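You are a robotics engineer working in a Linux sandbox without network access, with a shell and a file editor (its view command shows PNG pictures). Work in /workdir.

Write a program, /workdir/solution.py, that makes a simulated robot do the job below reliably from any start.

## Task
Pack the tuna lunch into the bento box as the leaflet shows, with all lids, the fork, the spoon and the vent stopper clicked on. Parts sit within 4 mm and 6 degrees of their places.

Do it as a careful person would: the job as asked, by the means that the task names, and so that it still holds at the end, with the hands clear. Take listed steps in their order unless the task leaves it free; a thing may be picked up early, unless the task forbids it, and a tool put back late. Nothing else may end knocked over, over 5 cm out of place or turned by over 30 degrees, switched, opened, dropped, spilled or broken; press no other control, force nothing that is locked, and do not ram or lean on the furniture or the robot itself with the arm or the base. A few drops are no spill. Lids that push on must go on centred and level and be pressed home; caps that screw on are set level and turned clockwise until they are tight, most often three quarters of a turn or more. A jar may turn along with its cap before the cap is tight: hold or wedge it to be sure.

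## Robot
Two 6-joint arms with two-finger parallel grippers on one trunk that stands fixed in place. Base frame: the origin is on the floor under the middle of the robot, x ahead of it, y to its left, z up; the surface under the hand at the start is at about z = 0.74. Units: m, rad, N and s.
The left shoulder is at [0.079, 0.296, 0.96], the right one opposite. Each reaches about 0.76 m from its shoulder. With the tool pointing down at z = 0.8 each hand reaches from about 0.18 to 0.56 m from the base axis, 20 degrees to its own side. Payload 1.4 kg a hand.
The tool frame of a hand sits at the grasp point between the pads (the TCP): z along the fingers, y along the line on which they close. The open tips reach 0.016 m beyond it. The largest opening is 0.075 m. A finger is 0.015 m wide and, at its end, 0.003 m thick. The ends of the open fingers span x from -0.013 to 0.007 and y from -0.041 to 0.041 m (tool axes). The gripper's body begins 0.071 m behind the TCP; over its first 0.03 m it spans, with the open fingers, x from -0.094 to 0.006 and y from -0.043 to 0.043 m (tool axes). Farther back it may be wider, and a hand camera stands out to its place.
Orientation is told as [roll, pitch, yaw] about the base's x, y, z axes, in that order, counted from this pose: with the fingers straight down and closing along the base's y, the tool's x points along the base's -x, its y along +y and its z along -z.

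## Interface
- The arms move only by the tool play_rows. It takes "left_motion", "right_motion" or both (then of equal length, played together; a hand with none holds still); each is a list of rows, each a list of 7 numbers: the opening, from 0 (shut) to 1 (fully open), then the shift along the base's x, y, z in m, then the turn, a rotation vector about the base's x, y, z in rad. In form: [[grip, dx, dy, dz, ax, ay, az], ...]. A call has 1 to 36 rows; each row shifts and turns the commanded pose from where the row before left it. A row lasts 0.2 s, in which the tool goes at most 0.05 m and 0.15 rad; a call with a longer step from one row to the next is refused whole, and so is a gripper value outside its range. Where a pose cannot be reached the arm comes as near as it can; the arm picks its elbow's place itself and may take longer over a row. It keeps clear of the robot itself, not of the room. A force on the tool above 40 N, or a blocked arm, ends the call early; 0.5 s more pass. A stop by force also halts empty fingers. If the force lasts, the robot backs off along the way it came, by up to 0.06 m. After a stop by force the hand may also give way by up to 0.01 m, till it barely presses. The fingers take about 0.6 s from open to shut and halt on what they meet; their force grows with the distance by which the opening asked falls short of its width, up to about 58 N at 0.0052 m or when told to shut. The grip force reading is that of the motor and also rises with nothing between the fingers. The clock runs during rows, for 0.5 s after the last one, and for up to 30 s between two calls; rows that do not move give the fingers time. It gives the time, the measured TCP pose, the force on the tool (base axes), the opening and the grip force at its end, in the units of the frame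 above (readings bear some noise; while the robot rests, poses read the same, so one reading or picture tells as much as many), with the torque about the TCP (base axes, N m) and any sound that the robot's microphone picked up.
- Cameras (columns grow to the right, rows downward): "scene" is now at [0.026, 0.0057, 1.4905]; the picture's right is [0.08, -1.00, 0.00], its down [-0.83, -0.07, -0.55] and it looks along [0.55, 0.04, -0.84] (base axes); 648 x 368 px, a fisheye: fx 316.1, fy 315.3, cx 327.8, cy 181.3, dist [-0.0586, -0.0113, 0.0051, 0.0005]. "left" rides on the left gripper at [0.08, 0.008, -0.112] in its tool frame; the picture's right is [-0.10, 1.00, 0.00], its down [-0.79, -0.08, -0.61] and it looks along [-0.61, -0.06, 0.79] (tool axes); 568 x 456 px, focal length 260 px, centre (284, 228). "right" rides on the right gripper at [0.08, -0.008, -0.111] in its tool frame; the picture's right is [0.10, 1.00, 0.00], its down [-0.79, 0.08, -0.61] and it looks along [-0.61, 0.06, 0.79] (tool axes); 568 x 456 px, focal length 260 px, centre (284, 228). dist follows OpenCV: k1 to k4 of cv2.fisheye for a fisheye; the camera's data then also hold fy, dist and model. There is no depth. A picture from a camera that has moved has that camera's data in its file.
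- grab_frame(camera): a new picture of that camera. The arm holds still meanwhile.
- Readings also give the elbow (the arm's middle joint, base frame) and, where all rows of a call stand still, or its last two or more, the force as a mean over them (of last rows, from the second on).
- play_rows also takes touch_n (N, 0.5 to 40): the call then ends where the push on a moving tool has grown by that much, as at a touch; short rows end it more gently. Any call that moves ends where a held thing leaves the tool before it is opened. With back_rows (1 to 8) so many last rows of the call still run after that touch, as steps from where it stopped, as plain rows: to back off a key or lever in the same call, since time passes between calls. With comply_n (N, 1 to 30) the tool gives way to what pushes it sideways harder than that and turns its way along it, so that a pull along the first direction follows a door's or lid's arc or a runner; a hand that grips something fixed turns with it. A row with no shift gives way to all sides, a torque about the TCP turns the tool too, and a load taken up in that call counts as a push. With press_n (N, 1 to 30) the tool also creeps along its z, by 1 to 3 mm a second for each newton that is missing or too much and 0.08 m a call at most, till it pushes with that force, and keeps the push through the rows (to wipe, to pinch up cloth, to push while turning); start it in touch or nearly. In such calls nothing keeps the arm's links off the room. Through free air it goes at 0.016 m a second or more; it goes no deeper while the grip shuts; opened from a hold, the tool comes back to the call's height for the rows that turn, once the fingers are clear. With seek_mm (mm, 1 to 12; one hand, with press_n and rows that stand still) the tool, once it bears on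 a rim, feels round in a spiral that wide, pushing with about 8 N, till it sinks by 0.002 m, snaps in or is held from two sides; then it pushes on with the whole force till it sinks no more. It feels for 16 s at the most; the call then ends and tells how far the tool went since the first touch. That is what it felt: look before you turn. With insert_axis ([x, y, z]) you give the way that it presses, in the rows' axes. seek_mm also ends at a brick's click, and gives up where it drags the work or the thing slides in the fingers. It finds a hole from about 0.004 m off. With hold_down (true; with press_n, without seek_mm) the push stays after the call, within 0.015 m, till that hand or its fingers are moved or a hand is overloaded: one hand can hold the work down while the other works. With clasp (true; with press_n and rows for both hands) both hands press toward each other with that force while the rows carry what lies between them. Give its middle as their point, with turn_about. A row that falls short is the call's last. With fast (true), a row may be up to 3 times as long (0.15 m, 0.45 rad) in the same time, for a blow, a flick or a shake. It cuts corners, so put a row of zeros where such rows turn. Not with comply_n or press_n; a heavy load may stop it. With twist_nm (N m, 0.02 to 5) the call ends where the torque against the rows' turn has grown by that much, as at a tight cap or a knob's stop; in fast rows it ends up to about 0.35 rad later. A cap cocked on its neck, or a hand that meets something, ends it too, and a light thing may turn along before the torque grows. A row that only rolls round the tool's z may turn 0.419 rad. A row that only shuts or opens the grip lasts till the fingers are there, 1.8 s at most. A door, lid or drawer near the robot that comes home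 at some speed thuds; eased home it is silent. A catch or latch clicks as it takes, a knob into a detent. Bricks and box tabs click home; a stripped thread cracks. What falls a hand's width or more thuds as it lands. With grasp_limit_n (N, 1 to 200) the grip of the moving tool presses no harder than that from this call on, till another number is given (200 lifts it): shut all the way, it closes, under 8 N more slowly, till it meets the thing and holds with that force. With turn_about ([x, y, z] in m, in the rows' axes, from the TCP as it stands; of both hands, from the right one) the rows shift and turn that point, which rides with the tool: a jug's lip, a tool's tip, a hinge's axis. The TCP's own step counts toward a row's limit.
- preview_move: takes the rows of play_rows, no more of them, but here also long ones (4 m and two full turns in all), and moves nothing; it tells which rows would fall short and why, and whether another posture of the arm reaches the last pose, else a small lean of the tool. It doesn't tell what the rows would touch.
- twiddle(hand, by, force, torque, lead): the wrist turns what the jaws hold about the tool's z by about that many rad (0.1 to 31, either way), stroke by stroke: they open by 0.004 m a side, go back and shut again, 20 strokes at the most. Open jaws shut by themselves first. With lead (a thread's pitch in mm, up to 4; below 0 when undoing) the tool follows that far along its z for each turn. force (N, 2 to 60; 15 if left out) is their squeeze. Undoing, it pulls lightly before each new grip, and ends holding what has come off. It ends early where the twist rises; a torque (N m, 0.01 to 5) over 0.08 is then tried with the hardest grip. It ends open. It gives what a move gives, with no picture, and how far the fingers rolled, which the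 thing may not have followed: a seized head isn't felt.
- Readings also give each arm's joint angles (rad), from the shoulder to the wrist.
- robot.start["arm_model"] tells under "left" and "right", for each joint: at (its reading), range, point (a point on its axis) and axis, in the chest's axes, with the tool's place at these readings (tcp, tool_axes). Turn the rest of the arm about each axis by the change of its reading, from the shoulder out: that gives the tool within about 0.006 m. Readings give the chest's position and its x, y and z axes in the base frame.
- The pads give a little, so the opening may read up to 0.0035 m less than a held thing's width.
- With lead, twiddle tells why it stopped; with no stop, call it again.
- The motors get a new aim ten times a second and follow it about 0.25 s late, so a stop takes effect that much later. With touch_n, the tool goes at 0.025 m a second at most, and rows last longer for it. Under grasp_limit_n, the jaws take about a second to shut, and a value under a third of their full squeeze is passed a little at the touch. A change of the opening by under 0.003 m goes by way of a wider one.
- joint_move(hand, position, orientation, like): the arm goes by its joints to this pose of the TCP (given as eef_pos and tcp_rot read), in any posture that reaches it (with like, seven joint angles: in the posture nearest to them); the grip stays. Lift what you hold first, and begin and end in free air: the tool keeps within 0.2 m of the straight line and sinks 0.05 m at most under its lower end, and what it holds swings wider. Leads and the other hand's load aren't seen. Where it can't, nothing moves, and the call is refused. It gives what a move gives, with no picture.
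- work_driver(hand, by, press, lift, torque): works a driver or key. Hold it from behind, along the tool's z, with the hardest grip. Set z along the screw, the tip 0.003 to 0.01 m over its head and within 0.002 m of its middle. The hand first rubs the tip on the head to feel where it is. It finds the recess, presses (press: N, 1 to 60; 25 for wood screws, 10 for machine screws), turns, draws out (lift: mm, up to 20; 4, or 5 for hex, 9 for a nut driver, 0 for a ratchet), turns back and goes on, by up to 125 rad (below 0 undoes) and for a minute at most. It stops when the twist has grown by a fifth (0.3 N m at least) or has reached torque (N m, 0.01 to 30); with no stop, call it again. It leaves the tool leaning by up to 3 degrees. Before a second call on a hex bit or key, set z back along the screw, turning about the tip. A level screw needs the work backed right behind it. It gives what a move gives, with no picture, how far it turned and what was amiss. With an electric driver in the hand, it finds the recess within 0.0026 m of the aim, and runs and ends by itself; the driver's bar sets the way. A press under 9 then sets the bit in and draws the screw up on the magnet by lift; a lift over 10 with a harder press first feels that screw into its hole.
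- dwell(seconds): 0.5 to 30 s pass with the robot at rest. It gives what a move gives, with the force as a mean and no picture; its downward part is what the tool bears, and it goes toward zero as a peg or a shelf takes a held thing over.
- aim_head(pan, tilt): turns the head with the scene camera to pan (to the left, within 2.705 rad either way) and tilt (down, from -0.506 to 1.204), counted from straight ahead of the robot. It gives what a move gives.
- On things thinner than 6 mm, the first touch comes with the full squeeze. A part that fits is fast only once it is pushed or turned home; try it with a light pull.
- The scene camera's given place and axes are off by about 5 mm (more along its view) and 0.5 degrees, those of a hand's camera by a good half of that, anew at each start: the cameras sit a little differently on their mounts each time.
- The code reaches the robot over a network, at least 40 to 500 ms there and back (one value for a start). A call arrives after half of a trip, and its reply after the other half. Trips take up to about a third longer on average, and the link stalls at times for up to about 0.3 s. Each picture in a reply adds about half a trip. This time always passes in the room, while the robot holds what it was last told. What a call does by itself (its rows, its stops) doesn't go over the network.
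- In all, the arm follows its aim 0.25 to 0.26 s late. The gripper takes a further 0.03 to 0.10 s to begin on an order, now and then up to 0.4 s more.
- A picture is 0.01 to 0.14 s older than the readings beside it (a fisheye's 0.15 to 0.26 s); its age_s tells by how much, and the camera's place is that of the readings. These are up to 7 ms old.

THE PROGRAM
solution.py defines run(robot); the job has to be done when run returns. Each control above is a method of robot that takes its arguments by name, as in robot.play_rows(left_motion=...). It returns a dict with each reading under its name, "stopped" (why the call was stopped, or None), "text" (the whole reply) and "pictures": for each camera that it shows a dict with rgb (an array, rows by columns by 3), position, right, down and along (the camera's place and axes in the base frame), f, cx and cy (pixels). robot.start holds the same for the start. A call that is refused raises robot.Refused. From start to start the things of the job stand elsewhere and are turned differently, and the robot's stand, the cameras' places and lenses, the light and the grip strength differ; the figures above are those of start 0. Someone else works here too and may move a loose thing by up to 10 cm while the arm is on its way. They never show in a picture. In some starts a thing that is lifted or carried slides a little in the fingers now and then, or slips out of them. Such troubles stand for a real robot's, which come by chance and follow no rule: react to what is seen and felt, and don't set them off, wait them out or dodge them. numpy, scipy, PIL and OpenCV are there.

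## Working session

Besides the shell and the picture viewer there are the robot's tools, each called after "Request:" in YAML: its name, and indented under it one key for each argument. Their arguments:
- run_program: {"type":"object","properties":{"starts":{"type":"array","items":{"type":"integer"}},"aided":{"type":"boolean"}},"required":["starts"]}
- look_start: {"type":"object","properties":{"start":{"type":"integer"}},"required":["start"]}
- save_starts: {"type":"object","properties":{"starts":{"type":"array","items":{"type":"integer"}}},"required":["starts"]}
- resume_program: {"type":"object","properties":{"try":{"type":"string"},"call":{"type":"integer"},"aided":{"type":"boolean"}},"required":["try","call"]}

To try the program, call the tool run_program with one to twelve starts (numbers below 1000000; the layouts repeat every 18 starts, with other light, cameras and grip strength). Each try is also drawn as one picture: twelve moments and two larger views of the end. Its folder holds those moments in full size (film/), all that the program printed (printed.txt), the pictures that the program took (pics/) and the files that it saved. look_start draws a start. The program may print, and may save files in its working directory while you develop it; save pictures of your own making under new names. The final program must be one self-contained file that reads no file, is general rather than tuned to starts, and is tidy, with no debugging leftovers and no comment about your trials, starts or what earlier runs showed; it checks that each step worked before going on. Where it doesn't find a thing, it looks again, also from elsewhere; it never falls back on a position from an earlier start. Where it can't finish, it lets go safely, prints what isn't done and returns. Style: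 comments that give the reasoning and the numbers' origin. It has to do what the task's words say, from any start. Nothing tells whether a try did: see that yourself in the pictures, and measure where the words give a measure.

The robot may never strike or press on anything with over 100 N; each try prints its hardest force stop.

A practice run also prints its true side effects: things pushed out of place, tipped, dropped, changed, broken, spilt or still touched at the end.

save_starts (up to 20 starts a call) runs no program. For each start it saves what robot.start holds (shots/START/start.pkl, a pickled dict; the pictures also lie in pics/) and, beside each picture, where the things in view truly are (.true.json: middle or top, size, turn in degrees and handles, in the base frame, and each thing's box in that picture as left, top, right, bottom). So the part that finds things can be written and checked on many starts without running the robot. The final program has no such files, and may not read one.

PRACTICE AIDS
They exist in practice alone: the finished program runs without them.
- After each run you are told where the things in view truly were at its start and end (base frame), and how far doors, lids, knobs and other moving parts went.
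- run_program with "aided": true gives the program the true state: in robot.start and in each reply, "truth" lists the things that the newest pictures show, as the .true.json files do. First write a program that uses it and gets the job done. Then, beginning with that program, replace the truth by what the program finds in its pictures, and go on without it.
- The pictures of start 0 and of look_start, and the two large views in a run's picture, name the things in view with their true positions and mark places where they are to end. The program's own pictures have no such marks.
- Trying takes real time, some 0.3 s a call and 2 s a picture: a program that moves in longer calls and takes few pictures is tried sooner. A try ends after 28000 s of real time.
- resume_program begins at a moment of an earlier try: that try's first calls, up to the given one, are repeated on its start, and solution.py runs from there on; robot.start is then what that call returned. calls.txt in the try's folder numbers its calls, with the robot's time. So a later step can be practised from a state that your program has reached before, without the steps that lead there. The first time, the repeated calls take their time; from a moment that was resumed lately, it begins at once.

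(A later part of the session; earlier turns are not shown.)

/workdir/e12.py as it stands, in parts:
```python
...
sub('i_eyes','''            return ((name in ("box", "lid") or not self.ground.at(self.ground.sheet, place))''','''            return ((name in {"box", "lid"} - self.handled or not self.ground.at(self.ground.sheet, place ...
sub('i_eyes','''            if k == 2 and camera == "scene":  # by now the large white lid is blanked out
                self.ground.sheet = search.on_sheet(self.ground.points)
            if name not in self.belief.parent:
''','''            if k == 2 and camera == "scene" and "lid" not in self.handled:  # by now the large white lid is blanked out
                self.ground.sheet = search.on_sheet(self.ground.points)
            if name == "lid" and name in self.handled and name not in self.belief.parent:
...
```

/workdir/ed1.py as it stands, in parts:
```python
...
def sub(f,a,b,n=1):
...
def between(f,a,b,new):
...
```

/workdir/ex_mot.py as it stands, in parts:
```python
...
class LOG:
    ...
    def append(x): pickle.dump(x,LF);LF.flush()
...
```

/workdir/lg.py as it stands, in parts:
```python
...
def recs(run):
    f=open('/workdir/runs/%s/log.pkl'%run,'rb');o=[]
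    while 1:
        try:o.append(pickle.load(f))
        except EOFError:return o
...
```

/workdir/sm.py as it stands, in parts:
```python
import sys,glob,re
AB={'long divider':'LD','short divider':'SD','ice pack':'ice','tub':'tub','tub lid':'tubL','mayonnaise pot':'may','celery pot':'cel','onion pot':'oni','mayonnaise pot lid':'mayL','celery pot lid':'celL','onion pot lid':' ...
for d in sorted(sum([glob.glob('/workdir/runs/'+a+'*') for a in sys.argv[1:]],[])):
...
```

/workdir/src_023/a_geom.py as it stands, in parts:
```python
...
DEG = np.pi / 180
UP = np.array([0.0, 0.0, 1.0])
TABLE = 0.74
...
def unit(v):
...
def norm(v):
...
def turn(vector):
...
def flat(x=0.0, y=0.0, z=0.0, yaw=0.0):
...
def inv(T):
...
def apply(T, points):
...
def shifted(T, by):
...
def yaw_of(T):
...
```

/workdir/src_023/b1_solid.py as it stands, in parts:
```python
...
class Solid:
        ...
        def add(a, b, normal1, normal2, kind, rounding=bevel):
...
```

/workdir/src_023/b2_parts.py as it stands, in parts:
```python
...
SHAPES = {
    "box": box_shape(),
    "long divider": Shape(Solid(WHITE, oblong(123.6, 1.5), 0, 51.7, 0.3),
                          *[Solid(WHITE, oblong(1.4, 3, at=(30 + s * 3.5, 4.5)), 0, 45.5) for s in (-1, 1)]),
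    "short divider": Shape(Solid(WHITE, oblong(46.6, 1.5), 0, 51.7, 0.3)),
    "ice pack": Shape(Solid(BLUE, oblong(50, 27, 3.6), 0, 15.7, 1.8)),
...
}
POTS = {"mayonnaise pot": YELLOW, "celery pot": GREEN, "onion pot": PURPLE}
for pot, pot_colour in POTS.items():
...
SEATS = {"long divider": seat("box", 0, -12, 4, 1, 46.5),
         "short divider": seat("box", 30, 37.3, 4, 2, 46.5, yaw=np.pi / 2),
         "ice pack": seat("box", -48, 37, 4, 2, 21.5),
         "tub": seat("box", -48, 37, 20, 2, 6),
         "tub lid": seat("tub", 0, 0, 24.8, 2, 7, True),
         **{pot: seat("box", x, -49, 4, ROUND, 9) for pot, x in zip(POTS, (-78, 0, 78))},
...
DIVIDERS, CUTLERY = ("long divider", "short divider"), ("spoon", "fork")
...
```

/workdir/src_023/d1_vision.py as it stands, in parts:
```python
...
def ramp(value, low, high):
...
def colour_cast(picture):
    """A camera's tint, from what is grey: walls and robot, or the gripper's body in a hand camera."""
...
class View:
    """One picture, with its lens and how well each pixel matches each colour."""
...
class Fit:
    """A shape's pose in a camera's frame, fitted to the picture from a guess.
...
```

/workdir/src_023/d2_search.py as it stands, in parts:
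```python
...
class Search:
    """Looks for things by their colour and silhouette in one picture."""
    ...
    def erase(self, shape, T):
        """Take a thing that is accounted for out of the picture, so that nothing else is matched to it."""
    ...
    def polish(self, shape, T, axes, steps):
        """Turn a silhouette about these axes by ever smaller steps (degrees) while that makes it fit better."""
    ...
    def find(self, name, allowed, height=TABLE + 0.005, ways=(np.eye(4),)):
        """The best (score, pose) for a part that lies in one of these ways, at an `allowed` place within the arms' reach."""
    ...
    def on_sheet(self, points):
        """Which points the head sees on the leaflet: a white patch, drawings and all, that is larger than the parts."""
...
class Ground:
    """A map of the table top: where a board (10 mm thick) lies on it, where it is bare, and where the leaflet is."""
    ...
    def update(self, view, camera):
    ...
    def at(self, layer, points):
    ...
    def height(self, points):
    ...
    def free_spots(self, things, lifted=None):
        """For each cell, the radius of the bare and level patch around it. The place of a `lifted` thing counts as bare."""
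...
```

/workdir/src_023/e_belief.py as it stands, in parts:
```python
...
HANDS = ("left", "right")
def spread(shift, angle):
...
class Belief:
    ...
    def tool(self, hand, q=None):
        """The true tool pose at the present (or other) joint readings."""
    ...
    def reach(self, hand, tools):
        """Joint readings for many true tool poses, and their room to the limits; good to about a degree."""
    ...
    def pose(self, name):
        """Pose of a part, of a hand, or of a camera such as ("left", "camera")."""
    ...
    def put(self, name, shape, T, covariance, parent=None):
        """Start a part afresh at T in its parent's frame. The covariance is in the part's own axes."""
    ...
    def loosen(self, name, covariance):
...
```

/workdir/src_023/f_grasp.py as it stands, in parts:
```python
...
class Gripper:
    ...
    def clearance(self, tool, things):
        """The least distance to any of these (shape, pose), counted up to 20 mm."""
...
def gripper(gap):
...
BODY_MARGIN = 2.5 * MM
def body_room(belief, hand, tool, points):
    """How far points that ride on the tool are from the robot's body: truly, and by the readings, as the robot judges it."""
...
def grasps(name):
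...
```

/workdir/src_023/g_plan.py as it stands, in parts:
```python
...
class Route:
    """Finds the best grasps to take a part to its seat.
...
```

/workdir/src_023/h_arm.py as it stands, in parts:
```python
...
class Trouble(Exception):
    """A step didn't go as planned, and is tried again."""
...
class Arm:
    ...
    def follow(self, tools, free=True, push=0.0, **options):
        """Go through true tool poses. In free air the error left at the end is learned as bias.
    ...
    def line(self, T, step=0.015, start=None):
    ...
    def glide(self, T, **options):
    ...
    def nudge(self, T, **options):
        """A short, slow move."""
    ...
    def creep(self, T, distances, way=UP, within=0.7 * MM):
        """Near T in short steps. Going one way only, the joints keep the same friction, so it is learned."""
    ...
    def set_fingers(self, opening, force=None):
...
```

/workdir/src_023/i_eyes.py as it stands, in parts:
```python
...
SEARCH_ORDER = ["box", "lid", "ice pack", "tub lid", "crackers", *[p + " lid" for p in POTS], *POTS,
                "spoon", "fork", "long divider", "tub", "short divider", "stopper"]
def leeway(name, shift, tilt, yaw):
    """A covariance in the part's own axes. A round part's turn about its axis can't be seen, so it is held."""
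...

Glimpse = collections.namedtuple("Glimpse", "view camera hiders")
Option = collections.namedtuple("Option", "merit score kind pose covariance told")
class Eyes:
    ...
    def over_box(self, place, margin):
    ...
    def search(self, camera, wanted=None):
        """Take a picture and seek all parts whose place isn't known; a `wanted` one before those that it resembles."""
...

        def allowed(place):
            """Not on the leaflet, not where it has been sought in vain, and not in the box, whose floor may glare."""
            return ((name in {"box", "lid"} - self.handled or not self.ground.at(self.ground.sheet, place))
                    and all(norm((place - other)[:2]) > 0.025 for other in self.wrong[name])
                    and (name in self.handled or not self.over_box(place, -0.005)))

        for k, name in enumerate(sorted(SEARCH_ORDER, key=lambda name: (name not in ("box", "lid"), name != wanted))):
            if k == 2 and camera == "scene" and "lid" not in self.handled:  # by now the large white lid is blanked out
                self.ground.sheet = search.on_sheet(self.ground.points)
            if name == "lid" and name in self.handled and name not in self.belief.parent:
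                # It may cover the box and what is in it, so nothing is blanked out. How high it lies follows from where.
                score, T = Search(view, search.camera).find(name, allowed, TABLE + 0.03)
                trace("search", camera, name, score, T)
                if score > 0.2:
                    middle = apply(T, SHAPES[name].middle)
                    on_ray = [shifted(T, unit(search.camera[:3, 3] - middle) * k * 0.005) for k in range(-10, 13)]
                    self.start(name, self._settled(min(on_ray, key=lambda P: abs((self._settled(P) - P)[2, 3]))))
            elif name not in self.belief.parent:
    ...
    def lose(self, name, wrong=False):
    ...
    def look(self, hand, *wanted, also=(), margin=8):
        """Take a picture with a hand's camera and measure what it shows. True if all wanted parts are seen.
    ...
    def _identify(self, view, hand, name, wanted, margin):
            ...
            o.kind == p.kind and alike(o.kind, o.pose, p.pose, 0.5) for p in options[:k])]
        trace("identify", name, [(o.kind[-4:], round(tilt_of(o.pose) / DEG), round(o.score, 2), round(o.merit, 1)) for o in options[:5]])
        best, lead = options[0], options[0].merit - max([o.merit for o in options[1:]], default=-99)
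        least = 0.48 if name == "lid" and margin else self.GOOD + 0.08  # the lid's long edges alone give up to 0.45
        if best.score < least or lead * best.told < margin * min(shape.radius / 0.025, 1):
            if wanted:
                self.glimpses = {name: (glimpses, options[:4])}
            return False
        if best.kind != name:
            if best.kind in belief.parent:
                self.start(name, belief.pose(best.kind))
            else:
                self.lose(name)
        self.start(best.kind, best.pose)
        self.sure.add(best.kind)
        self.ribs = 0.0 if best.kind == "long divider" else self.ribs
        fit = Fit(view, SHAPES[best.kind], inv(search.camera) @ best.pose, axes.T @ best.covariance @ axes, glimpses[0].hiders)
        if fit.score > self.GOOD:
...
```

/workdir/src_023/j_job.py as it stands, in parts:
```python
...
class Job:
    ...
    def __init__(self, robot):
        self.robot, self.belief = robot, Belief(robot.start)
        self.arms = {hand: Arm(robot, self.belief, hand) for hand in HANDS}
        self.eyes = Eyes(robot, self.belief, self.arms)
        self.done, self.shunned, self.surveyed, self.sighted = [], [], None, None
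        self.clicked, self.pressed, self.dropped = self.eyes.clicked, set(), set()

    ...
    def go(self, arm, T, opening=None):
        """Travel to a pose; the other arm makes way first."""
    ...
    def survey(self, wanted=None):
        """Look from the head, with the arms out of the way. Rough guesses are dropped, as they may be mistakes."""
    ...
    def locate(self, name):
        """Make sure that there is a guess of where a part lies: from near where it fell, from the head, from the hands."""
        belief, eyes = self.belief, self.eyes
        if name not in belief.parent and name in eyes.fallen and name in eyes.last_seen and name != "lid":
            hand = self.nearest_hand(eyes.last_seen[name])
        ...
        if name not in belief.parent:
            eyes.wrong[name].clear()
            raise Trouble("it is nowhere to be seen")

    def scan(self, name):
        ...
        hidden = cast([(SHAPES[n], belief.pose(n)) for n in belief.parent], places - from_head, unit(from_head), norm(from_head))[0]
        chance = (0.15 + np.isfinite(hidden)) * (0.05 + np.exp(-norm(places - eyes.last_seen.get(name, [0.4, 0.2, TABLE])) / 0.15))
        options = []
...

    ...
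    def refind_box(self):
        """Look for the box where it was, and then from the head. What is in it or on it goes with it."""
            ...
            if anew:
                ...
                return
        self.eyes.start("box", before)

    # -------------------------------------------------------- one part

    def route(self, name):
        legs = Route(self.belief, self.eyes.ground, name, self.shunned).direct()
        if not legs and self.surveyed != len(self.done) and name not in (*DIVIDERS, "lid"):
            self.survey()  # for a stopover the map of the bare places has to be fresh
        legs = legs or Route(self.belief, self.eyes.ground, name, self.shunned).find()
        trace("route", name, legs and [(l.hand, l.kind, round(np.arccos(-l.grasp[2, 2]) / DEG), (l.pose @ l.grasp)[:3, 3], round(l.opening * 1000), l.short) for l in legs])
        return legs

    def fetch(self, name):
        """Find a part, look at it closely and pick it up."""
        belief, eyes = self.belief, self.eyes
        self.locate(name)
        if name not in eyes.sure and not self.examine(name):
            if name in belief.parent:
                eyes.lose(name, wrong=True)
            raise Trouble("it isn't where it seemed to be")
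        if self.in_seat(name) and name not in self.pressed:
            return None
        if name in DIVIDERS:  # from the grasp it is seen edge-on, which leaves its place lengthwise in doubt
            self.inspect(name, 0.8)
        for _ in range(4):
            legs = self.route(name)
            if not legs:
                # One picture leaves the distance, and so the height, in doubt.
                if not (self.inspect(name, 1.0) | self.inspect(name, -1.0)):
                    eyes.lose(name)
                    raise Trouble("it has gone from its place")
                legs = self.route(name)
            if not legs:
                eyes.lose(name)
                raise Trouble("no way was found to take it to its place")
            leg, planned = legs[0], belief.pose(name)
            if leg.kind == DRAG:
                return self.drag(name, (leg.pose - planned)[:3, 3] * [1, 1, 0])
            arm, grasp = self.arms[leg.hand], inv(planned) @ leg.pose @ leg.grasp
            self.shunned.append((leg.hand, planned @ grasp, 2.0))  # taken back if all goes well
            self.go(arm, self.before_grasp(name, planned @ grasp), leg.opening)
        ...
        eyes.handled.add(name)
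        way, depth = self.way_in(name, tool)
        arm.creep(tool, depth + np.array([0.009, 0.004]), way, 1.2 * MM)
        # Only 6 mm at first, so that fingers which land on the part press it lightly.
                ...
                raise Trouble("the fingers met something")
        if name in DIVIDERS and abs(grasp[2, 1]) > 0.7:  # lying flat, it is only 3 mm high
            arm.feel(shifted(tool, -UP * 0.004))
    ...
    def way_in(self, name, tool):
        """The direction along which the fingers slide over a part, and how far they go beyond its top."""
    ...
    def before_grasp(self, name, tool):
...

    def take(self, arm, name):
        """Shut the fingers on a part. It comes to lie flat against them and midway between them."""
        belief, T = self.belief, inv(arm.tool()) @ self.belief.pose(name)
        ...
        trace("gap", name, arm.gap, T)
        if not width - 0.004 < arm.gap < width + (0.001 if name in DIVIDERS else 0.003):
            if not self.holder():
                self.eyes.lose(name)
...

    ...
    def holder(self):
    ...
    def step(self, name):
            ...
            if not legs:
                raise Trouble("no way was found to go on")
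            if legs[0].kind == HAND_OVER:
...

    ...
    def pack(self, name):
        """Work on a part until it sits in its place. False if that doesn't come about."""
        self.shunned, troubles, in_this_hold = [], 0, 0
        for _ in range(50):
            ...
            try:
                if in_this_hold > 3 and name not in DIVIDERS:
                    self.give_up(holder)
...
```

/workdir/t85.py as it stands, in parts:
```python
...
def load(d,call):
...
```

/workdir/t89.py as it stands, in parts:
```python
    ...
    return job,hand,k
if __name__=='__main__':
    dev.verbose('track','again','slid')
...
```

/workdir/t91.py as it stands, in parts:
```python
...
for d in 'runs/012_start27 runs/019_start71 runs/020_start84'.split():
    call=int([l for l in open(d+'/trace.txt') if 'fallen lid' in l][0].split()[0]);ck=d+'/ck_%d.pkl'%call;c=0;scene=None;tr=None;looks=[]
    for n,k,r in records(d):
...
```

```bash
cd /workdir; grep -v "^ *trace" src/g_plan.py | awk '/^Leg/,0' | cut -c1-190 | head -175
```

```text
Leg = collections.namedtuple("Leg", "hand grasp kind pose opening short")


class Route:
    """Finds the best grasps to take a part to its seat.

    One hand often can't do it alone, as the wrist's roll and the reach are limited. The part is
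    then put down on a bare spot and taken anew; dividers, which can't stand, change hands in the
    air. Reach is worked out for all stops at once, collisions only for ways that look best.
    """

    STOPOVER = 1.6  # the cost of one more grasp; a lean of 45 degrees costs about 0.45

    def __init__(self, belief, ground, name, shunned=()):
        self.belief, self.ground, self.name, self.shunned = belief, ground, name, shunned
        self.shape, self.width, self.seat = SHAPES[name], HOLDS[name].width * MM, SEATS[name]
        self.things = [(SHAPES[n], belief.pose(n)) for n in belief.parent if n != name]
        self.now = belief.pose(name)
        self.holder = belief.parent[name] if belief.parent[name] in HANDS else None
        self.grasps, self.doubts = grasps(name)
        self.regular = len(self.grasps)  # those that follow serve for the first leg only
        if self.holder:
            self.grasps = np.r_[self.grasps, [inv(self.now) @ belief.pose(self.holder)]]
            self.doubts = np.r_[self.doubts, 0]
        self.spins = [flat(yaw=2 * np.pi * k / self.seat.turns) for k in range(self.seat.turns)]
        goal = belief.pose(self.seat.base) @ self.seat.pose
        self.begin, self.end = [(kind, [(T @ spin, 0.0) for spin in self.spins]) for kind, T in ((FROM, self.now), (SEAT, goal))]

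    def direct(self):
        """The legs of a way with one grasp, if it is so good that no stopover could better it."""
        cost, legs = self._best([self.begin, self.end])
        return legs if cost < self.STOPOVER + 0.6 else None

    def find(self):
        """The legs of the best way from the pick (unless it is held) to the seat, or at least to a better place."""
        stops = [self.end, *self._stopovers(tilt_of(self.now) > 50 * DEG and self.name in STUBBY)]
        cost, legs = self._best([self.begin, *stops])
        if self.holder:
            legs = legs or self.down()
        elif legs is None:
            cost, legs = self._best([(FROM, self._askew()), *stops])
        if cost > 4 * self.STOPOVER and not self.holder and (places := self._drags()):
            cost, legs = min((cost, legs), self._best([(DRAG, places), *stops]), key=lambda found: found[0])
        if legs is None and self.name not in ("lid", "stopper") and (self.holder or tilt_of(self.now) > 50 * DEG):
            legs = self._rescue(stops)
        return legs

    def down(self):
        """The best leg by which the part in hand can be put down anywhere, in a list; or None."""
        places = [place for kind, variants in self._stopovers(True) for place in variants if kind == PUT_DOWN]
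        return self._best([(FROM, [(self.now, 0.0)]), (PUT_DOWN, places)])[1] if places else None

    def _rescue(self, stops):
        """One hand lifts an overturned part as it lies and holds it out; the other takes it from its top."""
        if not self.holder:
            self.grasps, self.doubts = map(np.concatenate, zip(grasps(self.name), rescue_grasps(self.name)))
        if self.seat.turns >= 4:  # the fingers of the two hands cross
            self.grasps[:self.regular] = flat(yaw=np.pi / 2) @ self.grasps[:self.regular]
        eighths = np.arange(8) * np.pi / 4
        held_out = [(HAND_OVER, [(flat(x, 0, TABLE + 0.19, yaw) @ pose(turn([0, tilt, 0])) @ flat(yaw=roll), 0.0)])
                    for x in (0.32, 0.42) for yaw in eighths for tilt in eighths[1:4] for roll in eighths]
        if self.name not in DIVIDERS:
            stops = [(PUT_DOWN, [place for _, variants in stops[1:] for place in variants if tilt_of(place[0]) < DEG][::5])]
        return self._best([self.begin, *stops, *held_out])[1] if stops[0][1] else None

    def _drags(self):
        """Places to which a low part can be drawn along with a fingertip, if the fingers have no room where it lies."""
        if self.shape.high[2] > 0.02 or self.name == "stopper" or tilt_of(self.now) > 25 * DEG or self.now[2, 3] > TABLE + 0.02:
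            return []
        free, places = self.ground.free_spots(self.things, (self.shape, self.now)), []
        outline = apply(self.now, self.shape.edges[::3, :3])
        at_first = self.ground.at(free, outline)
        for angle, distance in itertools.product(np.arange(16) * np.pi / 8, (0.015, 0.03, 0.045, 0.06)):
            shift = distance * np.array([np.cos(angle), np.sin(angle), 0])
            room = np.array([self.ground.at(free, outline + shift * share) for share in np.linspace(0, 1, 7)[1:]])
            T = flat(*(self.now[:2, 3] + shift[:2]), self.ground.height(self.now[:3, 3] + shift), yaw_of(self.now))
            if room[-1].min() > 0.004 and (room >= np.minimum(at_first.min(), 0.003)).all() and T[2, 3] < self.now[2, 3] + 0.008:
                places += [(T @ spin, 1.5 + 10 * distance + np.exp(-room[-1].min() / 0.012)) for spin in self.spins]
        return places

    def _askew(self):
        """At the edge of the reach the fingers may come in turned; the part falls into line as they shut."""
        about = apply(self.now, self.shape.middle)
        axis = self.now[:3, 0 if self.name in DIVIDERS else 2]
        return [(twist(np.r_[0, 0, 0, axis * angle * DEG], about) @ self.now @ spin, abs(angle) / 10)
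                for angle in range(-30, 31, 5) for spin in self.spins]

    def _stopovers(self, leaning):
        """Where the part can be left between two grasps. With `leaning` it may be let go before it is quite level."""
        yaws, name = np.arange(24) * np.pi / 12, self.name
        if name in DIVIDERS:
            return [(HAND_OVER, [(flat(x, y, TABLE + 0.16, yaw), 0.0)])
                    for x in (0.3, 0.38, 0.46) for y in (-0.08, 0.0, 0.08) for yaw in yaws]
        if name == "lid":  # it is too large for the table, but lies well across the box's rim
            box = self.belief.pose("box")
            return [(PUT_DOWN, [(box @ flat(0, 0, SHAPES["box"].high[2], yaw), 0.2 * abs(np.cos(yaw)))])
                    for yaw in yaws if abs(np.sin(yaw)) > 0.4]
        ways = [[(stance(name), 0.0)]]
        if leaning:  # by about half the angle at which it would topple
            lean = (12 if name == "stopper" else 25 if self.shape.high[2] > 0.02 else 40) * DEG
            ways[0] += [(stance(name, s * lean * k / 2), 0.3 * k) for s in (-1, 1) for k in (1, 2)]
            if name == "stopper":  # it alone may also be laid on its side
                ways += [[(stance(name, np.pi / 2 + a * DEG), abs(a) / 20) for a in (-10, 0, 10)]] * 24
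        free, stops = self.ground.free_spots(self.things), []
        outline = self.shape.solids[0].edges[::3, :3] if len(self.shape.solids) == 1 else self.shape.corners
        outline, spots = np.vstack([outline * share for share in (1, 0.7, 0.35)]), self._spots(free)
        for k, way in enumerate(ways):
            for yaw in yaws[:24 // self.seat.turns] if k == 0 else yaws[k - 1:k]:
                rooms = self.ground.at(free, spots[:, None] + apply(flat(yaw=yaw), outline)).min(1)
                for i in np.flatnonzero(rooms > 0.005)[:8 if name == "stopper" else 24]:
                    stops.append((PUT_DOWN, [(flat(*spots[i], yaw) @ spin @ lie, cost + 0.5 * np.exp(-rooms[i] / 0.012))
                                             for spin in (self.spins[:1] if k else self.spins) for lie, cost in way]))
        return stops

    def _spots(self, free):
        """The roomiest point of each 45 mm square, nearest first to where the part has to pass."""
        spots, size = [], 15
        for i, j in itertools.product(range(30, 150, size), range(130, 470, size)):
            cell = np.unravel_index(np.argmax(np.minimum(free[i:i + size, j:j + size], 0.08)), (size, size))
            if free[i + cell[0], j + cell[1]] > self.width / 2 + 0.005:
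                spot = self.ground.points[i + cell[0], j + cell[1]]
                spots.append(np.r_[spot[:2], self.ground.height(spot)])
        side = 0.0 if self.name not in ("spoon", "fork", "stopper") else 0.2
        return np.reshape(sorted(spots, key=lambda p: norm((p[:2] - [0.3, side]) * [0.7, 1])), (-1, 3))

    def _reach_costs(self, hand, poses, kinds):
        """Costs (grasps x poses) from the joints' room and the tilt, infinite where it plainly can't be done."""
        tools = poses[None] @ self.grasps[:, None]
        costs = np.full(tools.shape[:2], np.inf, np.float32)
        k = np.nonzero(tools[..., 2, 2] < 0.1)
        for lift in (0.0, 1.0):
            raised = tools[k]
            raised[:, 2, 3] += lift * np.array([0.03, self.seat.entry + 0.015, 0.02, 0.0, 0.03])[kinds[k[1]]]
            q, room = self.belief.reach(hand, raised)
            # With the elbow bent by under 15 degrees, its friction reads as 40 N on the tool and stops the arm.
            strain = 0.7 * np.exp(-room / 0.1) + 1.5 * ramp(q[:, 2], 23 * DEG, 12 * DEG)
            strain += (kinds[k[1]] == SEAT) * 2 * ramp(q[:, 2], 29 * DEG, 17 * DEG)  # 15 mm to spare, should the box shift
            costs[k] = np.where(room > 0.025, np.maximum(strain, costs[k] if lift else 0), np.inf)
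            k = tuple(index[room > 0.025] for index in k)
        tools = tools[k]
        hull = gripper(self.width + 0.008).hull @ tools[:, :3, :3].transpose(0, 2, 1) + tools[:, None, :3, 3]
        near = room_clearance(hull).min(1)
        costs[k] += np.where((hull[..., 2].min(1) > TABLE - 0.003) & (near > BODY_MARGIN),
                             np.clip(1 - near / 0.03, 0, 1) + 0.3 * np.abs(tools[:, 2, 1]), np.inf)
        # A hand that leans far ahead sees its seat edge-on, and its wrist gives way sideways at a touch.
        costs[k] += (kinds[k[1]] == SEAT) * (2.4 if self.seat.clicks else 1.2) * ramp(-tools[:, 2, 0], 0.35, 0.87)
        # At a handover each wrist stays on its own side.
        aside = (tools[:, 1, 3] - 0.15 * tools[:, 1, 2] - poses[k[1], 1, 3]) * (1 if hand == "left" else -1)
        costs[k] += (kinds[k[1]] == HAND_OVER) * 3 * ramp(aside, 0.1, -0.02)
        for other, tool, cost in self.shunned:  # tries that went wrong
            if other == hand:
                costs[k] += cost * (np.abs(tools - tool)[:, :3, :3].max((1, 2)) < 0.45) * (
                    norm((tools - tool)[:, :3, 3]) < 0.03)
        return costs

    def _collision_cost(self, hand, grasp, T, kind):
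        """What the surroundings add to a stop's cost; how wide the fingers may open; how far above it to let go."""
        tool, width = T @ self.grasps[grasp], grasp_width(self.name, self.grasps[grasp])
        if kind == HAND_OVER:
            return 0.0, width + (0.027 if self.name in DIVIDERS else 0.017), 0
        reading = self.belief.reading_for(hand, tool)
        if self.belief.kinematics[hand].angles(reading)[1] < 0.017:
            return np.inf, 0, 0
        itself = [(self.shape, self.now if kind == FROM else T)]
        # Where the hand has no room, a part may be let go when it is half way down its guides.
        lifts = np.array([0, 0.25, 0.5]) * self.seat.entry if kind == SEAT and not self.seat.clicks else (0,)
        best = np.inf, 0, 0
        margins = (2.5, 1.5) if kind == SEAT else (16, 12, 9) if self.name in DIVIDERS else (9, 6, 4)
        for lift, margin in itertools.product(lifts, np.array(margins) * MM):
            opening, raised = min(width + 2 * margin, WIDEST), shifted(tool, UP * lift)
            hand_shape = gripper(opening)
            if min(room_clearance(apply(P, hand_shape.swollen)).min() for P in (tool, reading)) < BODY_MARGIN:
                continue
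            corners = apply(raised, hand_shape.corners)
            above = corners[:, 2] - self.ground.height(corners)
```

```bash
cd /workdir; export OMP_NUM_THREADS=1 OPENBLAS_NUM_THREADS=1; cat > u1.py <<'EOF'
import json,glob,cv2,pickle,time,sys
src=''.join(open(f).read() for f in sorted(glob.glob('/workdir/src/[a-y]*.py')))
def trace(*a): pass
trace_look=trace_move=trace_reply=trace_truth=trace_checkpoint=trace
exec(src)
np.set_printoptions(linewidth=200,suppress=True,precision=3)
def pic(run,n):
    d=json.load(open(f'runs/{run}/pics/{n}.json')); d['rgb']=cv2.imread(f'runs/{run}/pics/{n}.png')[...,::-1].copy(); return d
def view_of(run,n):
    cam=n.split('_')[1]; return View(pic(run,n),colour_cast(pic(run,'000_'+cam)))
EOF
cat > u2.py <<'EOF'
from u1 import *
def head(run,n,order=SEARCH_ORDER,show=('tub','short divider','long divider','stopper')):
    v=view_of(run,n); s=Search(v,v.given); g=Ground(); out={}
    for k,name in enumerate(order):
        if k==2: g.sheet=s.on_sheet(g.points)
        def allowed(p): return (name in('box','lid') or not g.at(g.sheet,p)) and not('box' in out and (np.abs(apply(inv(out['box']),p))<SHAPES['box'].high-0.005)[:2].all())
        sc,T=s.find(name,allowed,TABLE+(0.014 if name in CUTLERY else 0.005))
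        if name in show: print('  ',name,'%.2f'%sc,None if T is None else (T[:2,3],round(yaw_of(T)/DEG)))
        if sc>0.25: s.erase(SHAPES[name],T); out[name]=T
    return s,g,out
if __name__=='__main__':
    for n in ('005_scene','090_scene'):
        print(n); s,g,out=head('023_start114',n)
        v=s.view; s2=Search(v,v.given)
        print('true short',s2.polish(SHAPES['short divider'],flat(.488,.442,TABLE+.01,-91*DEG),[UP],(6,2))[0],'true tub',s2.polish(SHAPES['tub'],flat(.49,-.196,TABLE+.01,-166*DEG),[UP],(6,2))[0])
    print('117'); s,g,out=head('023_start117','005_scene'); print([ (x,bool(g.at(g.sheet,np.array([x,0.2,0])))) for x in (0.56,.58,.6,.62,.64,.66,.68,.7)])
    for n in ('008_left','010_left','024_right','688_left'):
        v=view_of('023_start117',n); s=Search(v,v.given); sc,T=s.find('stopper',lambda p:True); print(n,sc,None if T is None else (T[:3,3],g.at(g.sheet,T[:3,3])))
    import collections
    G=collections.defaultdict(list)
    for d in sorted(glob.glob('runs/020_start*'))[:12]:
        f=open(d+'/log.pkl','rb')
        gaps={int(l.split()[0]):l.split()[2] for l in open(d+'/trace.txt') if ' gap ' in l and 'divider' in l}
        c=0
        try:
            while c<260:
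                x=pickle.load(f)
                if x[0] in('start','move','look'): continue
                c+=1
                if c in gaps: G[gaps[c]].append(round(1000*min(x[2]['left_finger_gap'],x[2]['right_finger_gap']),2))
        except Exception as e: pass
    print(dict(G))
EOF
python u2.py
```

```text
005_scene
   long divider 0.78 (array([0.351, 0.297]), 0)
   tub 0.65 (array([ 0.496, -0.197]), 13)
   short divider 0.52 (array([0.293, 0.186]), 19)
   stopper 0.52 (array([0.483, 0.106]), 6)
true short 0.4181390404701233 true tub 0.6489157676696777
090_scene
   long divider 0.31 (array([0.299, 0.99 ]), 75)
   tub 0.66 (array([ 0.496, -0.197]), 13)
   short divider 0.50 (array([0.296, 0.186]), 19)
   stopper 0.52 (array([0.483, 0.106]), 6)
true short 0.4164057672023773 true tub 0.6553795337677002
117
   long divider 0.68 (array([0.477, 0.428]), 2)
   tub 0.61 (array([ 0.422, -0.209]), 101)
   short divider 0.84 (array([0.62 , 0.581]), 90)
   stopper 0.21 (array([0.622, 0.179]), 0)
[(0.56, False), (0.58, False), (0.6, False), (0.62, False), (0.64, False), (0.66, False), (0.68, False), (0.7, True)]
008_left 0.44280892610549927 (array([0.603, 0.181, 0.745]), np.False_)
010_left 0.5893238186836243 (array([0.605, 0.182, 0.745]), np.False_)
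024_right 0.6789523363113403 (array([0.614, 0.167, 0.745]), np.False_)
688_left 0.5475251078605652 (array([0.617, 0.179, 0.745]), np.False_)
{'long': [2.2, 2.3, 1.9, 1.9, 2.0, 2.2, 2.3, 2.2, 1.9, 1.9, 2.0, 2.2, 2.1, 2.1, 2.2], 'short': [2.9, 2.0, 2.1, 2.2, 2.0, 1.9, 2.1, 2.2, 2.1, 2.0, 2.3, 3.5]}
```

```bash
cd /workdir; export OMP_NUM_THREADS=1 OPENBLAS_NUM_THREADS=1; cat > u3.py <<'EOF'
from u2 import *
for n in ('177_scene','265_scene','327_scene'):
    s,g,out=head('023_start117',n,order=SEARCH_ORDER[:3],show=()); print(n,list(out),[int(g.at(g.sheet,np.array([x,0.18,0]))) for x in (0.56,.58,.6,.62,.64,.66,.68,.7)])
# 688: erase as the program would
box=flat(.493,.162,TABLE,-94*DEG); lid=box@SEATS['lid'].pose
for n in ('663_left','673_left','688_left','727_left','766_left'):
    v=view_of('023_start117',n); s=Search(v,v.given); print(n,'plain',s.find('stopper',lambda p:True)[0],end=' ')
    # camera corrected by the lid
    best=max((Fit(v,SHAPES['lid'],inv(v.given)@lid@flat(dx,dy),spread(0.008,0.04)) for dx in(-.015,0,.015) for dy in (-.015,0,.015)),key=lambda f:f.merit)
    cam=lid@inv(best.T); s=Search(v,cam); P={'box':box,'lid':lid}
    for k,se in SEATS.items():
        if k!='stopper': P[k]=P[se.base]@se.pose
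    for k in P: s.erase(SHAPES[k],P[k])
    sc,T=s.find('stopper',lambda p:True); print('lid fit %.2f'%best.score,'erased',sc,None if T is None else T[:3,3])
# 114: divider against tub
tub=flat(.49,-.196,TABLE+.01,-166*DEG)
for n in ('092_right','095_right','097_right'):
    v=view_of('023_start114',n); s=Search(v,v.given); sc,T=s.find('short divider',lambda p:norm((p-tub[:3,3])[:2])<0.06)
    if T is None: print(n,'none');continue
    for G in (T,):
        f=Fit(v,SHAPES['short divider'],inv(v.given)@G,spread(0.01,0.05)); D=v.given@f.T
        print(n,'div %.2f'%sc,'fit %.2f %.1f'%(f.score,f.merit),D[:3,3],'tub find',s.find('tub',lambda p:norm((p-D[:3,3])[:2])<0.06)[0],end=' ')
        T=s.find('tub',lambda p:norm((p-D[:3,3])[:2])<0.06)[1]
        f=Fit(v,SHAPES['tub'],inv(v.given)@T,spread(0.01,0.1));print('tub fit %.2f %.1f'%(f.score,f.merit))
EOF
python u3.py; grep -n "^class Fit" -A8 src/d1_vision.py | cut -c1-200; grep -n "def follow" -A3 src/h_arm.py | cut -c1-200; grep -n "    def " src/h_arm.py | cut -c1-150
```

```text
177_scene ['box', 'lid', 'ice pack'] [0, 0, 0, 0, 1, 1, 1, 1]
265_scene ['box', 'lid'] [1, 1, 1, 1, 1, 1, 1, 1]
327_scene ['box', 'lid'] [0, 0, 1, 1, 1, 1, 1, 1]
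663_left plain 0.0 lid fit 0.40 erased 0.0 None
673_left plain 0.0 lid fit 0.50 erased 0.0 None
688_left plain 0.5475251078605652 lid fit 0.42 erased 0.5640584230422974 [0.608 0.177 0.745]
727_left plain 0.5991983413696289 lid fit 0.43 erased 0.6141673922538757 [0.61  0.177 0.745]
766_left plain 0.49990615248680115 lid fit 0.41 erased 0.49549978971481323 [0.609 0.172 0.745]
092_right div 0.25 fit 0.20 -12.6 [ 0.441 -0.19   0.743] tub find 0.3167884349822998 tub fit 0.68 89.9
095_right div 0.35 fit 0.35 5.9 [ 0.493 -0.222  0.737] tub find 0.31022894382476807 tub fit 0.71 93.5
097_right div 0.29 fit 0.33 3.2 [ 0.489 -0.224  0.742] tub find 0.3748582601547241 tub fit 0.62 72.8
204:class Fit:
205-    """A shape's pose in a camera's frame, fitted to the picture from a guess.
206-
207-    `covariance` is that of the guess, for a shift and a turn about the shape's middle.
208-    """
209-
210-    def __init__(self, view, shape, guess, covariance, others=(), tries=12):
211-        self.T, self.score, self.length, self.merit = guess, 0.0, 0.0, -99.0
212-        centre, x, reach = apply(guess, shape.middle), np.zeros(6), None
88:    def follow(self, tools, free=True, push=0.0, **options):
89-        """Go through true tool poses. In free air the error left at the end is learned as bias.
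90-
91-        A command straight below the hand would also shove sideways, as the joints yield unequally.
12:    def __init__(self, arm):
26:    def __init__(self, robot, belief, hand):
35:    def tool(self):
38:    def in_hand(self):
41:    def _note(self, reply):
50:    def _play(self, commands, rest=2, stride=0.045, **options):
71:    def _regain_command(self, reply):
83:    def yielding(self, q, push):
88:    def follow(self, tools, free=True, push=0.0, **options):
110:    def line(self, T, step=0.015, start=None):
116:    def glide(self, T, **options):
119:    def nudge(self, T, **options):
123:    def aside(self, T, way=UP):
128:    def creep(self, T, distances, way=UP, within=0.7 * MM):
136:    def feel(self, T, way=UP, near=1.2 * MM):
151:    def stir(self, T, radius):
156:    def set_fingers(self, opening, force=None):
160:    def bulk(self):
167:    def room(self, T):
170:    def skeleton(self, tool):
179:    def apart(self, tools, skeleton):
183:    def _eased(self, T, least):
199:    def path(self, T, floor):
203:        def raised(P):
230:    def travel(self, T, floor, opening=None):
```

```bash
cd /workdir; cat ed1.py | head -20; sed -n '/def free_spots/,$p' src/d2_search.py; sed -n '/^def grasps/,/^def rescue/p' src/f_grasp.py | cut -c1-180; grep -n '"long divider": Hold\|"lid": Hold' src/f_grasp.py; sed -n '/def feel/,/def stir/p;/def set_fingers/,/def bulk/p' src/h_arm.py | cut -c1-170; grep -n "def loosen" -A7 src/e_belief.py | cut -c1-170; grep -n "no way was found" -B3 -A1 src/j_job.py | grep trace
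```

```text
import re
def sub(f,a,b,n=1):
    p='/workdir/src/'+f.removesuffix('.py')+'.py';s=open(p).read()
    assert s.count(a)>=1,(f,a)
    assert n==0 or s.count(a)==n,(f,a,s.count(a))
    open(p,'w').write(s.replace(a,b))
def between(f,a,b,new):
    p='/workdir/src/'+f.removesuffix('.py')+'.py';s=open(p).read();i=s.index(a);j=s.index(b,i) if b else len(s)
    open(p,'w').write(s[:i]+new+s[j:])
    def free_spots(self, things, lifted=None):
        """For each cell, the radius of the bare and level patch around it. The place of a `lifted` thing counts as bare."""
        bare, board = np.uint8(self.bare), np.uint8(self.board)
        if lifted:
            cv2.fillConvexPoly(bare, self._outline(*lifted), 1)
            cv2.polylines(bare, [self._outline(*lifted)], True, 1, 7)
            cv2.fillConvexPoly(board, self._outline(*lifted), int(lifted[1][2, 3] > TABLE + 0.005))
        for shape, T in things:
            cv2.fillConvexPoly(bare, self._outline(shape, T), 0)
        bare[cv2.morphologyEx(cv2.medianBlur(board, 7), cv2.MORPH_GRADIENT, square(3)) > 0] = 0
        return cv2.distanceTransform(bare, cv2.DIST_L2, 5) * self.CELL
def grasps(name):
    hold = HOLDS[name]
    # Near the robot's body only a narrow range of backward leans fits into the box, so these are finer.
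    found = from_above(name, hold, range(-30, 91, 15) if name in DIVIDERS else [*range(-30, 0, 5), *range(0, 71, 10)])
    if name in STUBBY:
        # To be stood up again, a thing that has fallen over is taken across its axis from any side.
        for lean, back in itertools.product([*range(-180, -30, 10), *range(80, 180, 10)], (0, 2.5 * MM)):
            found.append((hand_pose((0, 0, (hold.tips[0] + 3.5) * MM), 0, lean * DEG) @ flat(*-PAD - UP * back), 0.8 + 100 * back))
    return [np.array(column) for column in zip(*found)]


def rescue_grasps(name):
80:HOLDS = {"long divider": Hold(3, (0, -35, 60, -70, 85, -105, 110), (28, 37), 50),
88:         "lid": Hold(13.6, (0, -15, 15), (15, 22), 50),
    def feel(self, T, way=UP, near=1.2 * MM):
        """Go on to T where something may be in the way; gives how far the hand stays short of it.

        Friction alone can hold the hand back by 8 mm, so the command is led on until a force shows,
        or until the wrist gives way sideways, which it does by 2 mm for each newton when the hand leans.
        """
        lead, allowed = 0.0, self.aside(T, way) + 0.003
        for _ in range(8):
            stopped = self.nudge(shifted(T, -way * lead), free=False)
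            short = (self.tool() - T)[:3, 3] @ way
            if stopped or short < near or self.force @ way > self.TOUCH or lead + short > 0.016 or self.aside(T, way) > allowed:
                break
            lead += np.clip(short, 0.003, 0.005)
        return short

    def stir(self, T, radius):
    def set_fingers(self, opening, force=None):
        self.opening = min(opening, WIDEST)
        self._play([self.command], 1, **({"grasp_limit_n": force} if force else {}))

    def bulk(self):
163:    def loosen(self, name, covariance):
164-        self.P[self.slots[name], self.slots[name]] += covariance
165-
```

Request:
save_starts:
  starts: [110,117]

```text
shots/110: start.pkl, pics/000_scene.true.json, pics/000_right.true.json, pics/000_left.true.json
shots/117: start.pkl, pics/000_scene.true.json, pics/000_right.true.json, pics/000_left.true.json
```

```bash
cd /workdir; export OMP_NUM_THREADS=1 OPENBLAS_NUM_THREADS=1; grep -n "^import\|^from" src/*.py src/z_head.txt; grep -n "def pose" -A14 src/e_belief.py | cut -c1-150 | head -24; cat > e15.py <<'EOF'
from ed1 import *
# leaflet mask
sub('i_eyes','''            if k == 2 and camera == "scene" and "lid" not in self.handled:  # by now the large white lid is blanked out
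                self.ground.sheet = search.on_sheet(self.ground.points)
''','''            if k == 2 and camera == "scene":  # by now the large white lid is blanked out
                # White parts next to the leaflet merge with it, so only what has always looked like it counts.
                sheet = self.ground.sheet
                self.ground.sheet = search.on_sheet(self.ground.points) & (sheet | (not sheet.any()))
''')
sub('i_eyes','''and not in the box, whose floor may glare."""''','''and not in the box, whose floor and rim may glare."""''')
sub('i_eyes','not self.over_box(place, -0.005)))','not self.over_box(place, 0.01 if name in DIVIDERS else -0.005)))')
sub('j_job','''            eyes.wrong[name].clear()
''','''            eyes.wrong[name].clear()  # next time no place is ruled out
            eyes.ground.sheet[:] = False
''')
sub('j_job','chance = (0.15 + np.isfinite(hidden))','chance = (0.07 + np.isfinite(hidden))')
# the tub's wall is no divider
sub('i_eyes','''Glimpse = collections''','''def shows_tub(view, camera, place):
    """Whether the tub, whose thin white wall passes for a divider, is at a place. There it scores 0.6 and more."""
    T = Search(view, camera).find("tub", lambda near: norm((near - place)[:2]) < 0.06)[1]
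    return T is not None and Fit(view, SHAPES["tub"], inv(camera) @ T, spread(0.01, 0.1)).score > 0.5


Glimpse = collections''')
sub('i_eyes','''        if best.kind != name:
            if best.kind in belief.parent:''','''        if name in DIVIDERS and shows_tub(view, search.camera, best.pose[:3, 3]):
            return False
        if best.kind != name:
            if best.kind in belief.parent:''')
sub('j_job','''        if not width - 0.004 < arm.gap < width + (0.001 if name in DIVIDERS else 0.003):
''','''        # The pads give by up to 3.5 mm, but on a divider of 3 mm the fingers read 1.9 mm or more.
        if not max(width - 0.004, 0.0012) < arm.gap < width + (0.001 if name in DIVIDERS else 0.003):
''')
sub('j_job','''if in_this_hold > 3 and name not in DIVIDERS:''','''if in_this_hold > (7 if name in DIVIDERS else 3):  # a divider falls over when it is put down''')
# sliding the box
open('/workdir/src/d2_search.py','a').write('''
    def slides(self, shape, T, things, distances):
        """The shifts by which a thing can slide along without meeting anything, each with the room then left round it."""
        free, outline = self.free_spots(things, (shape, T)), apply(T, shape.edges[::3, :3])
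        at_first = min(self.at(free, outline).min(), 0.003)
        for angle, distance in itertools.product(np.arange(16) * np.pi / 8, distances):
            shift = distance * np.array([np.cos(angle), np.sin(angle), 0])
            room = np.array([self.at(free, outline + shift * share) for share in np.linspace(0, 1, 7)[1:]])
            if room[-1].min() > 0.004 and (room >= at_first).all():
                yield shift, room[-1].min()
''')
between('g_plan','        free, places = self.ground.free_spots(self.things, (self.shape, self.now)), []','        return places\n','''        places = []
        for shift, room in self.ground.slides(self.shape, self.now, self.things, (0.015, 0.03, 0.045, 0.06)):
            T = flat(*(self.now[:2, 3] + shift[:2]), self.ground.height(self.now[:3, 3] + shift), yaw_of(self.now))
            if T[2, 3] < self.now[2, 3] + 0.008:
                places += [(T @ spin, 1.5 + 10 * norm(shift) + np.exp(-room / 0.012)) for spin in self.spins]
''')
sub('j_job','''        self.eyes.start("box", before)
''','''        self.eyes.start("box", before)

    def box_shift(self, name):
        """A free shift of the box that opens a way for a part, or at least brings the box nearer; or None."""
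        belief, ground, box = self.belief, self.eyes.ground, self.belief.pose("box")
        loose = [(SHAPES[n], belief.pose(n)) for n in belief.parent if n != "box" and not belief.parent[n]]
        wish = np.array([0.42, 0.08, TABLE]) - box[:3, 3]  # toward where both hands reach all over it
        shifts = [shift for shift, _ in ground.slides(SHAPES["box"], box, loose, (0.045,))]  # under the task's 5 cm
        shifts.sort(key=lambda shift: -shift @ wish)
        for shift in shifts[:2] + shifts[2::3]:
            trial = copy.copy(belief)
            trial.nominal = {**belief.nominal, "box": shifted(belief.nominal["box"], shift)}
            if Route(trial, ground, name).find():
                return shift
        return next((shift for shift in shifts if norm(wish - shift) < norm(wish) - 0.035), None)

    def box_grasp(self, shift):
        """The arm, the part and the grasp on it for sliding the box: by the lid's handle once that is on, else by the rim."""
        belief, name = self.belief, "lid" if "lid" in self.clicked else "box"
        walls = [("lid", np.eye(4))] if name == "lid" else [  # each wall is held like a divider, 12 mm less deep
            (like, flat(0, 0, 0.012, yaw + side) @ flat(0, SHAPES["box"].high[axis] - 0.0015))
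            for like, yaw, axis in (("long divider", 0, 1), ("short divider", np.pi / 2, 0)) for side in (0, np.pi)]
        held = np.concatenate([T @ flat(yaw=yaw) @ grasps(like)[0] for like, T in walls for yaw in (0, np.pi)])
        tools, opening = belief.pose(name) @ held, 0.03 if name == "lid" else 0.02
        # Drawn along a line that misses its middle, the box would turn.
        lever = norm(np.cross((tools - belief.pose(name))[:, :3, 3] * [1, 1, 0], unit(shift)))
        options = []
        for hand in [hand for hand in HANDS if not self.arms[hand].held]:
            reached = [belief.reach(hand, np.array([shifted(T, by) for T in tools])) for by in (UP * 0.03, 0 * UP, shift)]
            room, elbow = np.min([room for _, room in reached], 0), np.min([q[:, 2] for q, _ in reached], 0)
            cost = 15 * lever + np.exp(-np.abs(room) / 0.1) + np.abs(tools[:, 2, 0]) + 1.5 * ramp(elbow, 29 * DEG, 15 * DEG)
            options += [(cost[k], hand, k) for k in np.flatnonzero((room > 0.04) & (elbow > 15 * DEG))]
        things, fingers = [(SHAPES[n], belief.pose(n)) for n in belief.parent], gripper(opening)
        for _, hand, k in sorted(options):
            if fingers.clearance(tools[k], things) > 0.002 and all(
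                    body_room(belief, hand, T, fingers.swollen) > BODY_MARGIN for T in (tools[k], shifted(tools[k], shift))):
                return self.arms[hand], name, held[k], opening
        raise Trouble("no hand can get hold of the box")

    def slide_box(self, part):
        """Someone may have pushed the box so far out that a part can't be put in, or so near a part that it can't be taken."""
        belief = self.belief
        self.survey()
        shift = self.box_shift(part)
        trace('slide', shift)
        if shift is None:
            return
        arm, name, grasp, opening = self.box_grasp(shift)
        trace('slide grasp', arm.hand, name, grasp)
        self.go(arm, self.before_grasp(name, belief.pose(name) @ grasp), opening)
        if not self.eyes.look(arm.hand, name):
            self.refind_box()
            raise Trouble("the box has gone from its place")
        self.close_in(arm, name, belief.pose(name) @ grasp)
        arm.set_fingers(0.0, 25)
        start = arm.tool()
        arm.follow(arm.line(shifted(start, shift), 0.004), free=False, push=1)
        arm.nudge(arm.tool(), free=False)
        belief.nominal["box"] = shifted(belief.nominal["box"], (arm.tool() - start)[:3, 3] * [1, 1, 0])
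        belief.loosen("box", leeway("box", [0.004, 0.004, 0], 0, 0.06))
        arm.set_fingers(opening)
        arm.glide(shifted(arm.tool(), UP * 0.04))
        self.refind_box()
        trace('slid', belief.pose("box"))
        self.surveyed = None

    def dead_end(self, name):
        """Note that no way was found for a part. The first time it may just have been misjudged."""
        self.dead_ends += 1
        if self.dead_ends in (2, 4, 7):
            self.slide_box(name)
        if not self.holder():
            self.eyes.lose(name)
        raise Trouble("no way was found to take it to its place")
''')
sub('j_job','''                eyes.lose(name)
                raise Trouble("no way was found to take it to its place")
            leg,''','''                self.dead_end(name)
            leg,''')
sub('j_job','''                raise Trouble("no way was found to go on")''','''                self.dead_end(name)''')
sub('j_job','self.shunned, troubles, in_this_hold = [], 0, 0','self.shunned, self.dead_ends, troubles, in_this_hold = [], 0, 0, 0')
sub('j_job','self.done, self.shunned, self.surveyed, self.sighted = [], [], None, None','self.done, self.shunned, self.surveyed, self.sighted, self.dead_ends = [], [], None, None, 0')
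s=open('/workdir/src/j_job.py').read()
i=s.index('        way, depth = self.way_in(name, tool)\n        arm.creep(');j=s.index('        if name in DIVIDERS and abs(grasp[2, 1]) > 0.7')
body=s[i:j];s=s[:i]+'        self.close_in(arm, name, tool)\n'+s[j:]
s=s.replace('    def take(self, arm, name):','    def close_in(self, arm, name, tool):\n        """Bring the open fingers down on both sides of a part."""\n'+body+'\n    def take(self, arm, name):')
open('/workdir/src/j_job.py','w').write(s);print(body)
sub('a_geom','import collections\n','import collections\nimport copy\n')
EOF
python e15.py; cat > u4.py <<'EOF'
from u1 import *
class R:
    def __init__(s,st): s.start=st
def job(start,run,scene,P,par):
    J=Job(R(pickle.load(open(f'shots/{start}/start.pkl','rb'))));B=J.belief
    v=view_of(run,scene);J.eyes.ground.update(v,v.given)
    for n,T in P.items(): B.put(n,SHAPES[n],T,spread(1e-3,.01));J.eyes.sure.add(n)
    for n in par: B.put(n,SHAPES[n],SEATS[n].pose,spread(1e-3,.01),SEATS[n].base);J.eyes.sure.add(n)
    return J
def f(x,y,z,a): return flat(x,y,TABLE+z,a*DEG)
def tryit(J,name):
    t=time.time();print(name,'route',bool(Route(J.belief,J.eyes.ground,name).find()),round(time.time()-t,1))
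    s=J.box_shift(name);print(' shift',s,round(time.time()-t,1))
    if s is not None:
        a,n,g,o=J.box_grasp(s);T=J.belief.pose(n)@g;print(' grasp',a.hand,n,g[:3,3],T[:3,3],'lean %.0f'%(np.arccos(-T[2,2])/DEG),round(time.time()-t,1))
        J.belief.nominal['box']=shifted(J.belief.nominal['box'],s);L=Route(J.belief,J.eyes.ground,name).find();print(' after',L and [(l.hand,l.kind) for l in L])
if __name__=='__main__':
    P={'box':f(.593,.094,0,-86),'ice pack':f(.63,-.14,.01,-90),'tub':f(.545,-.14,.01,-90),'onion pot':f(.38,-.007,0,0),'tub lid':f(.469,-.098,.01,83),'celery pot':f(.699,-.185,0,0),'lid':f(.476,.458,.012,-2),'celery pot lid':f(.361,-.081,.01,0)}
    J=job(110,'023_start110','302_scene',P,['long divider','short divider']);tryit(J,'ice pack')
    for k in list(SEATS)[2:4]:
        J.belief.put(k,SHAPES[k],SEATS[k].pose,spread(1e-3,.01),SEATS[k].base)
    L=Route(J.belief,J.eyes.ground,'tub lid').find();print('tub lid',L and len(L))
    for x in (.603,.595):
        J=job(117,'023_start117','700_scene',{'box':f(.493,.162,0,-94),'stopper':f(x,.181,0,0)},list(SEATS)[:-1]);J.clicked.add('lid');tryit(J,'stopper')
EOF
python u4.py
```

```text
src/a_geom.py:1:import collections
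src/a_geom.py:2:import functools
src/a_geom.py:3:import itertools
src/a_geom.py:4:import re
src/a_geom.py:6:import cv2
src/a_geom.py:7:import numpy as np
src/a_geom.py:8:from scipy.spatial import ConvexHull
src/a_geom.py:9:from scipy.spatial.distance import cdist
src/a_geom.py:10:from scipy.spatial.transform import Rotation
93:    def pose(self, name):
94-        """Pose of a part, of a hand, or of a camera such as ("left", "camera")."""
95-        if name is None:
96-            return np.eye(4)
97-        if name in HANDS:
98-            return self.tool(name)
99-        if name == ("scene", "camera"):
100-            return self.head @ twist(self._get("scene"))
101-        if isinstance(name, tuple):
102-            return self.tool(name[0]) @ self.mount[name[0]] @ twist(self._get((name[0], "mount")))
103-        return self.pose(self.parent[name]) @ self.nominal[name] @ twist(self._get(name), self.shape[name].middle)
104-
105-    def _keys(self, name):
106-        if name is None:
107-            return []
        way, depth = self.way_in(name, tool)
        arm.creep(tool, depth + np.array([0.009, 0.004]), way, 1.2 * MM)
        # Only 6 mm at first, so that fingers which land on the part press it lightly.
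        for left in sorted({max(depth - 0.006, 0), 0}, reverse=True):
            if arm.feel(shifted(tool, way * left), way, 0.0012 + 0.002 * (left > 0)) > 0.0035:
                raise Trouble("the fingers met something")

ice pack route False 0.4
 shift None 0.4
tub lid None
stopper route False 15.7
 shift [-0.042 -0.017  0.   ] 16.2
 grasp left lid [0.    0.    0.031] [0.493 0.162 0.826] lean 0 16.4
 after [('left', np.int64(0)), ('left', np.int64(1))]
stopper route False 16.7
 shift [-0.042 -0.017  0.   ] 17.3
 grasp left lid [0.    0.    0.031] [0.493 0.162 0.826] lean 0 17.3
 after [('left', np.int64(0)), ('left', np.int64(1))]
```

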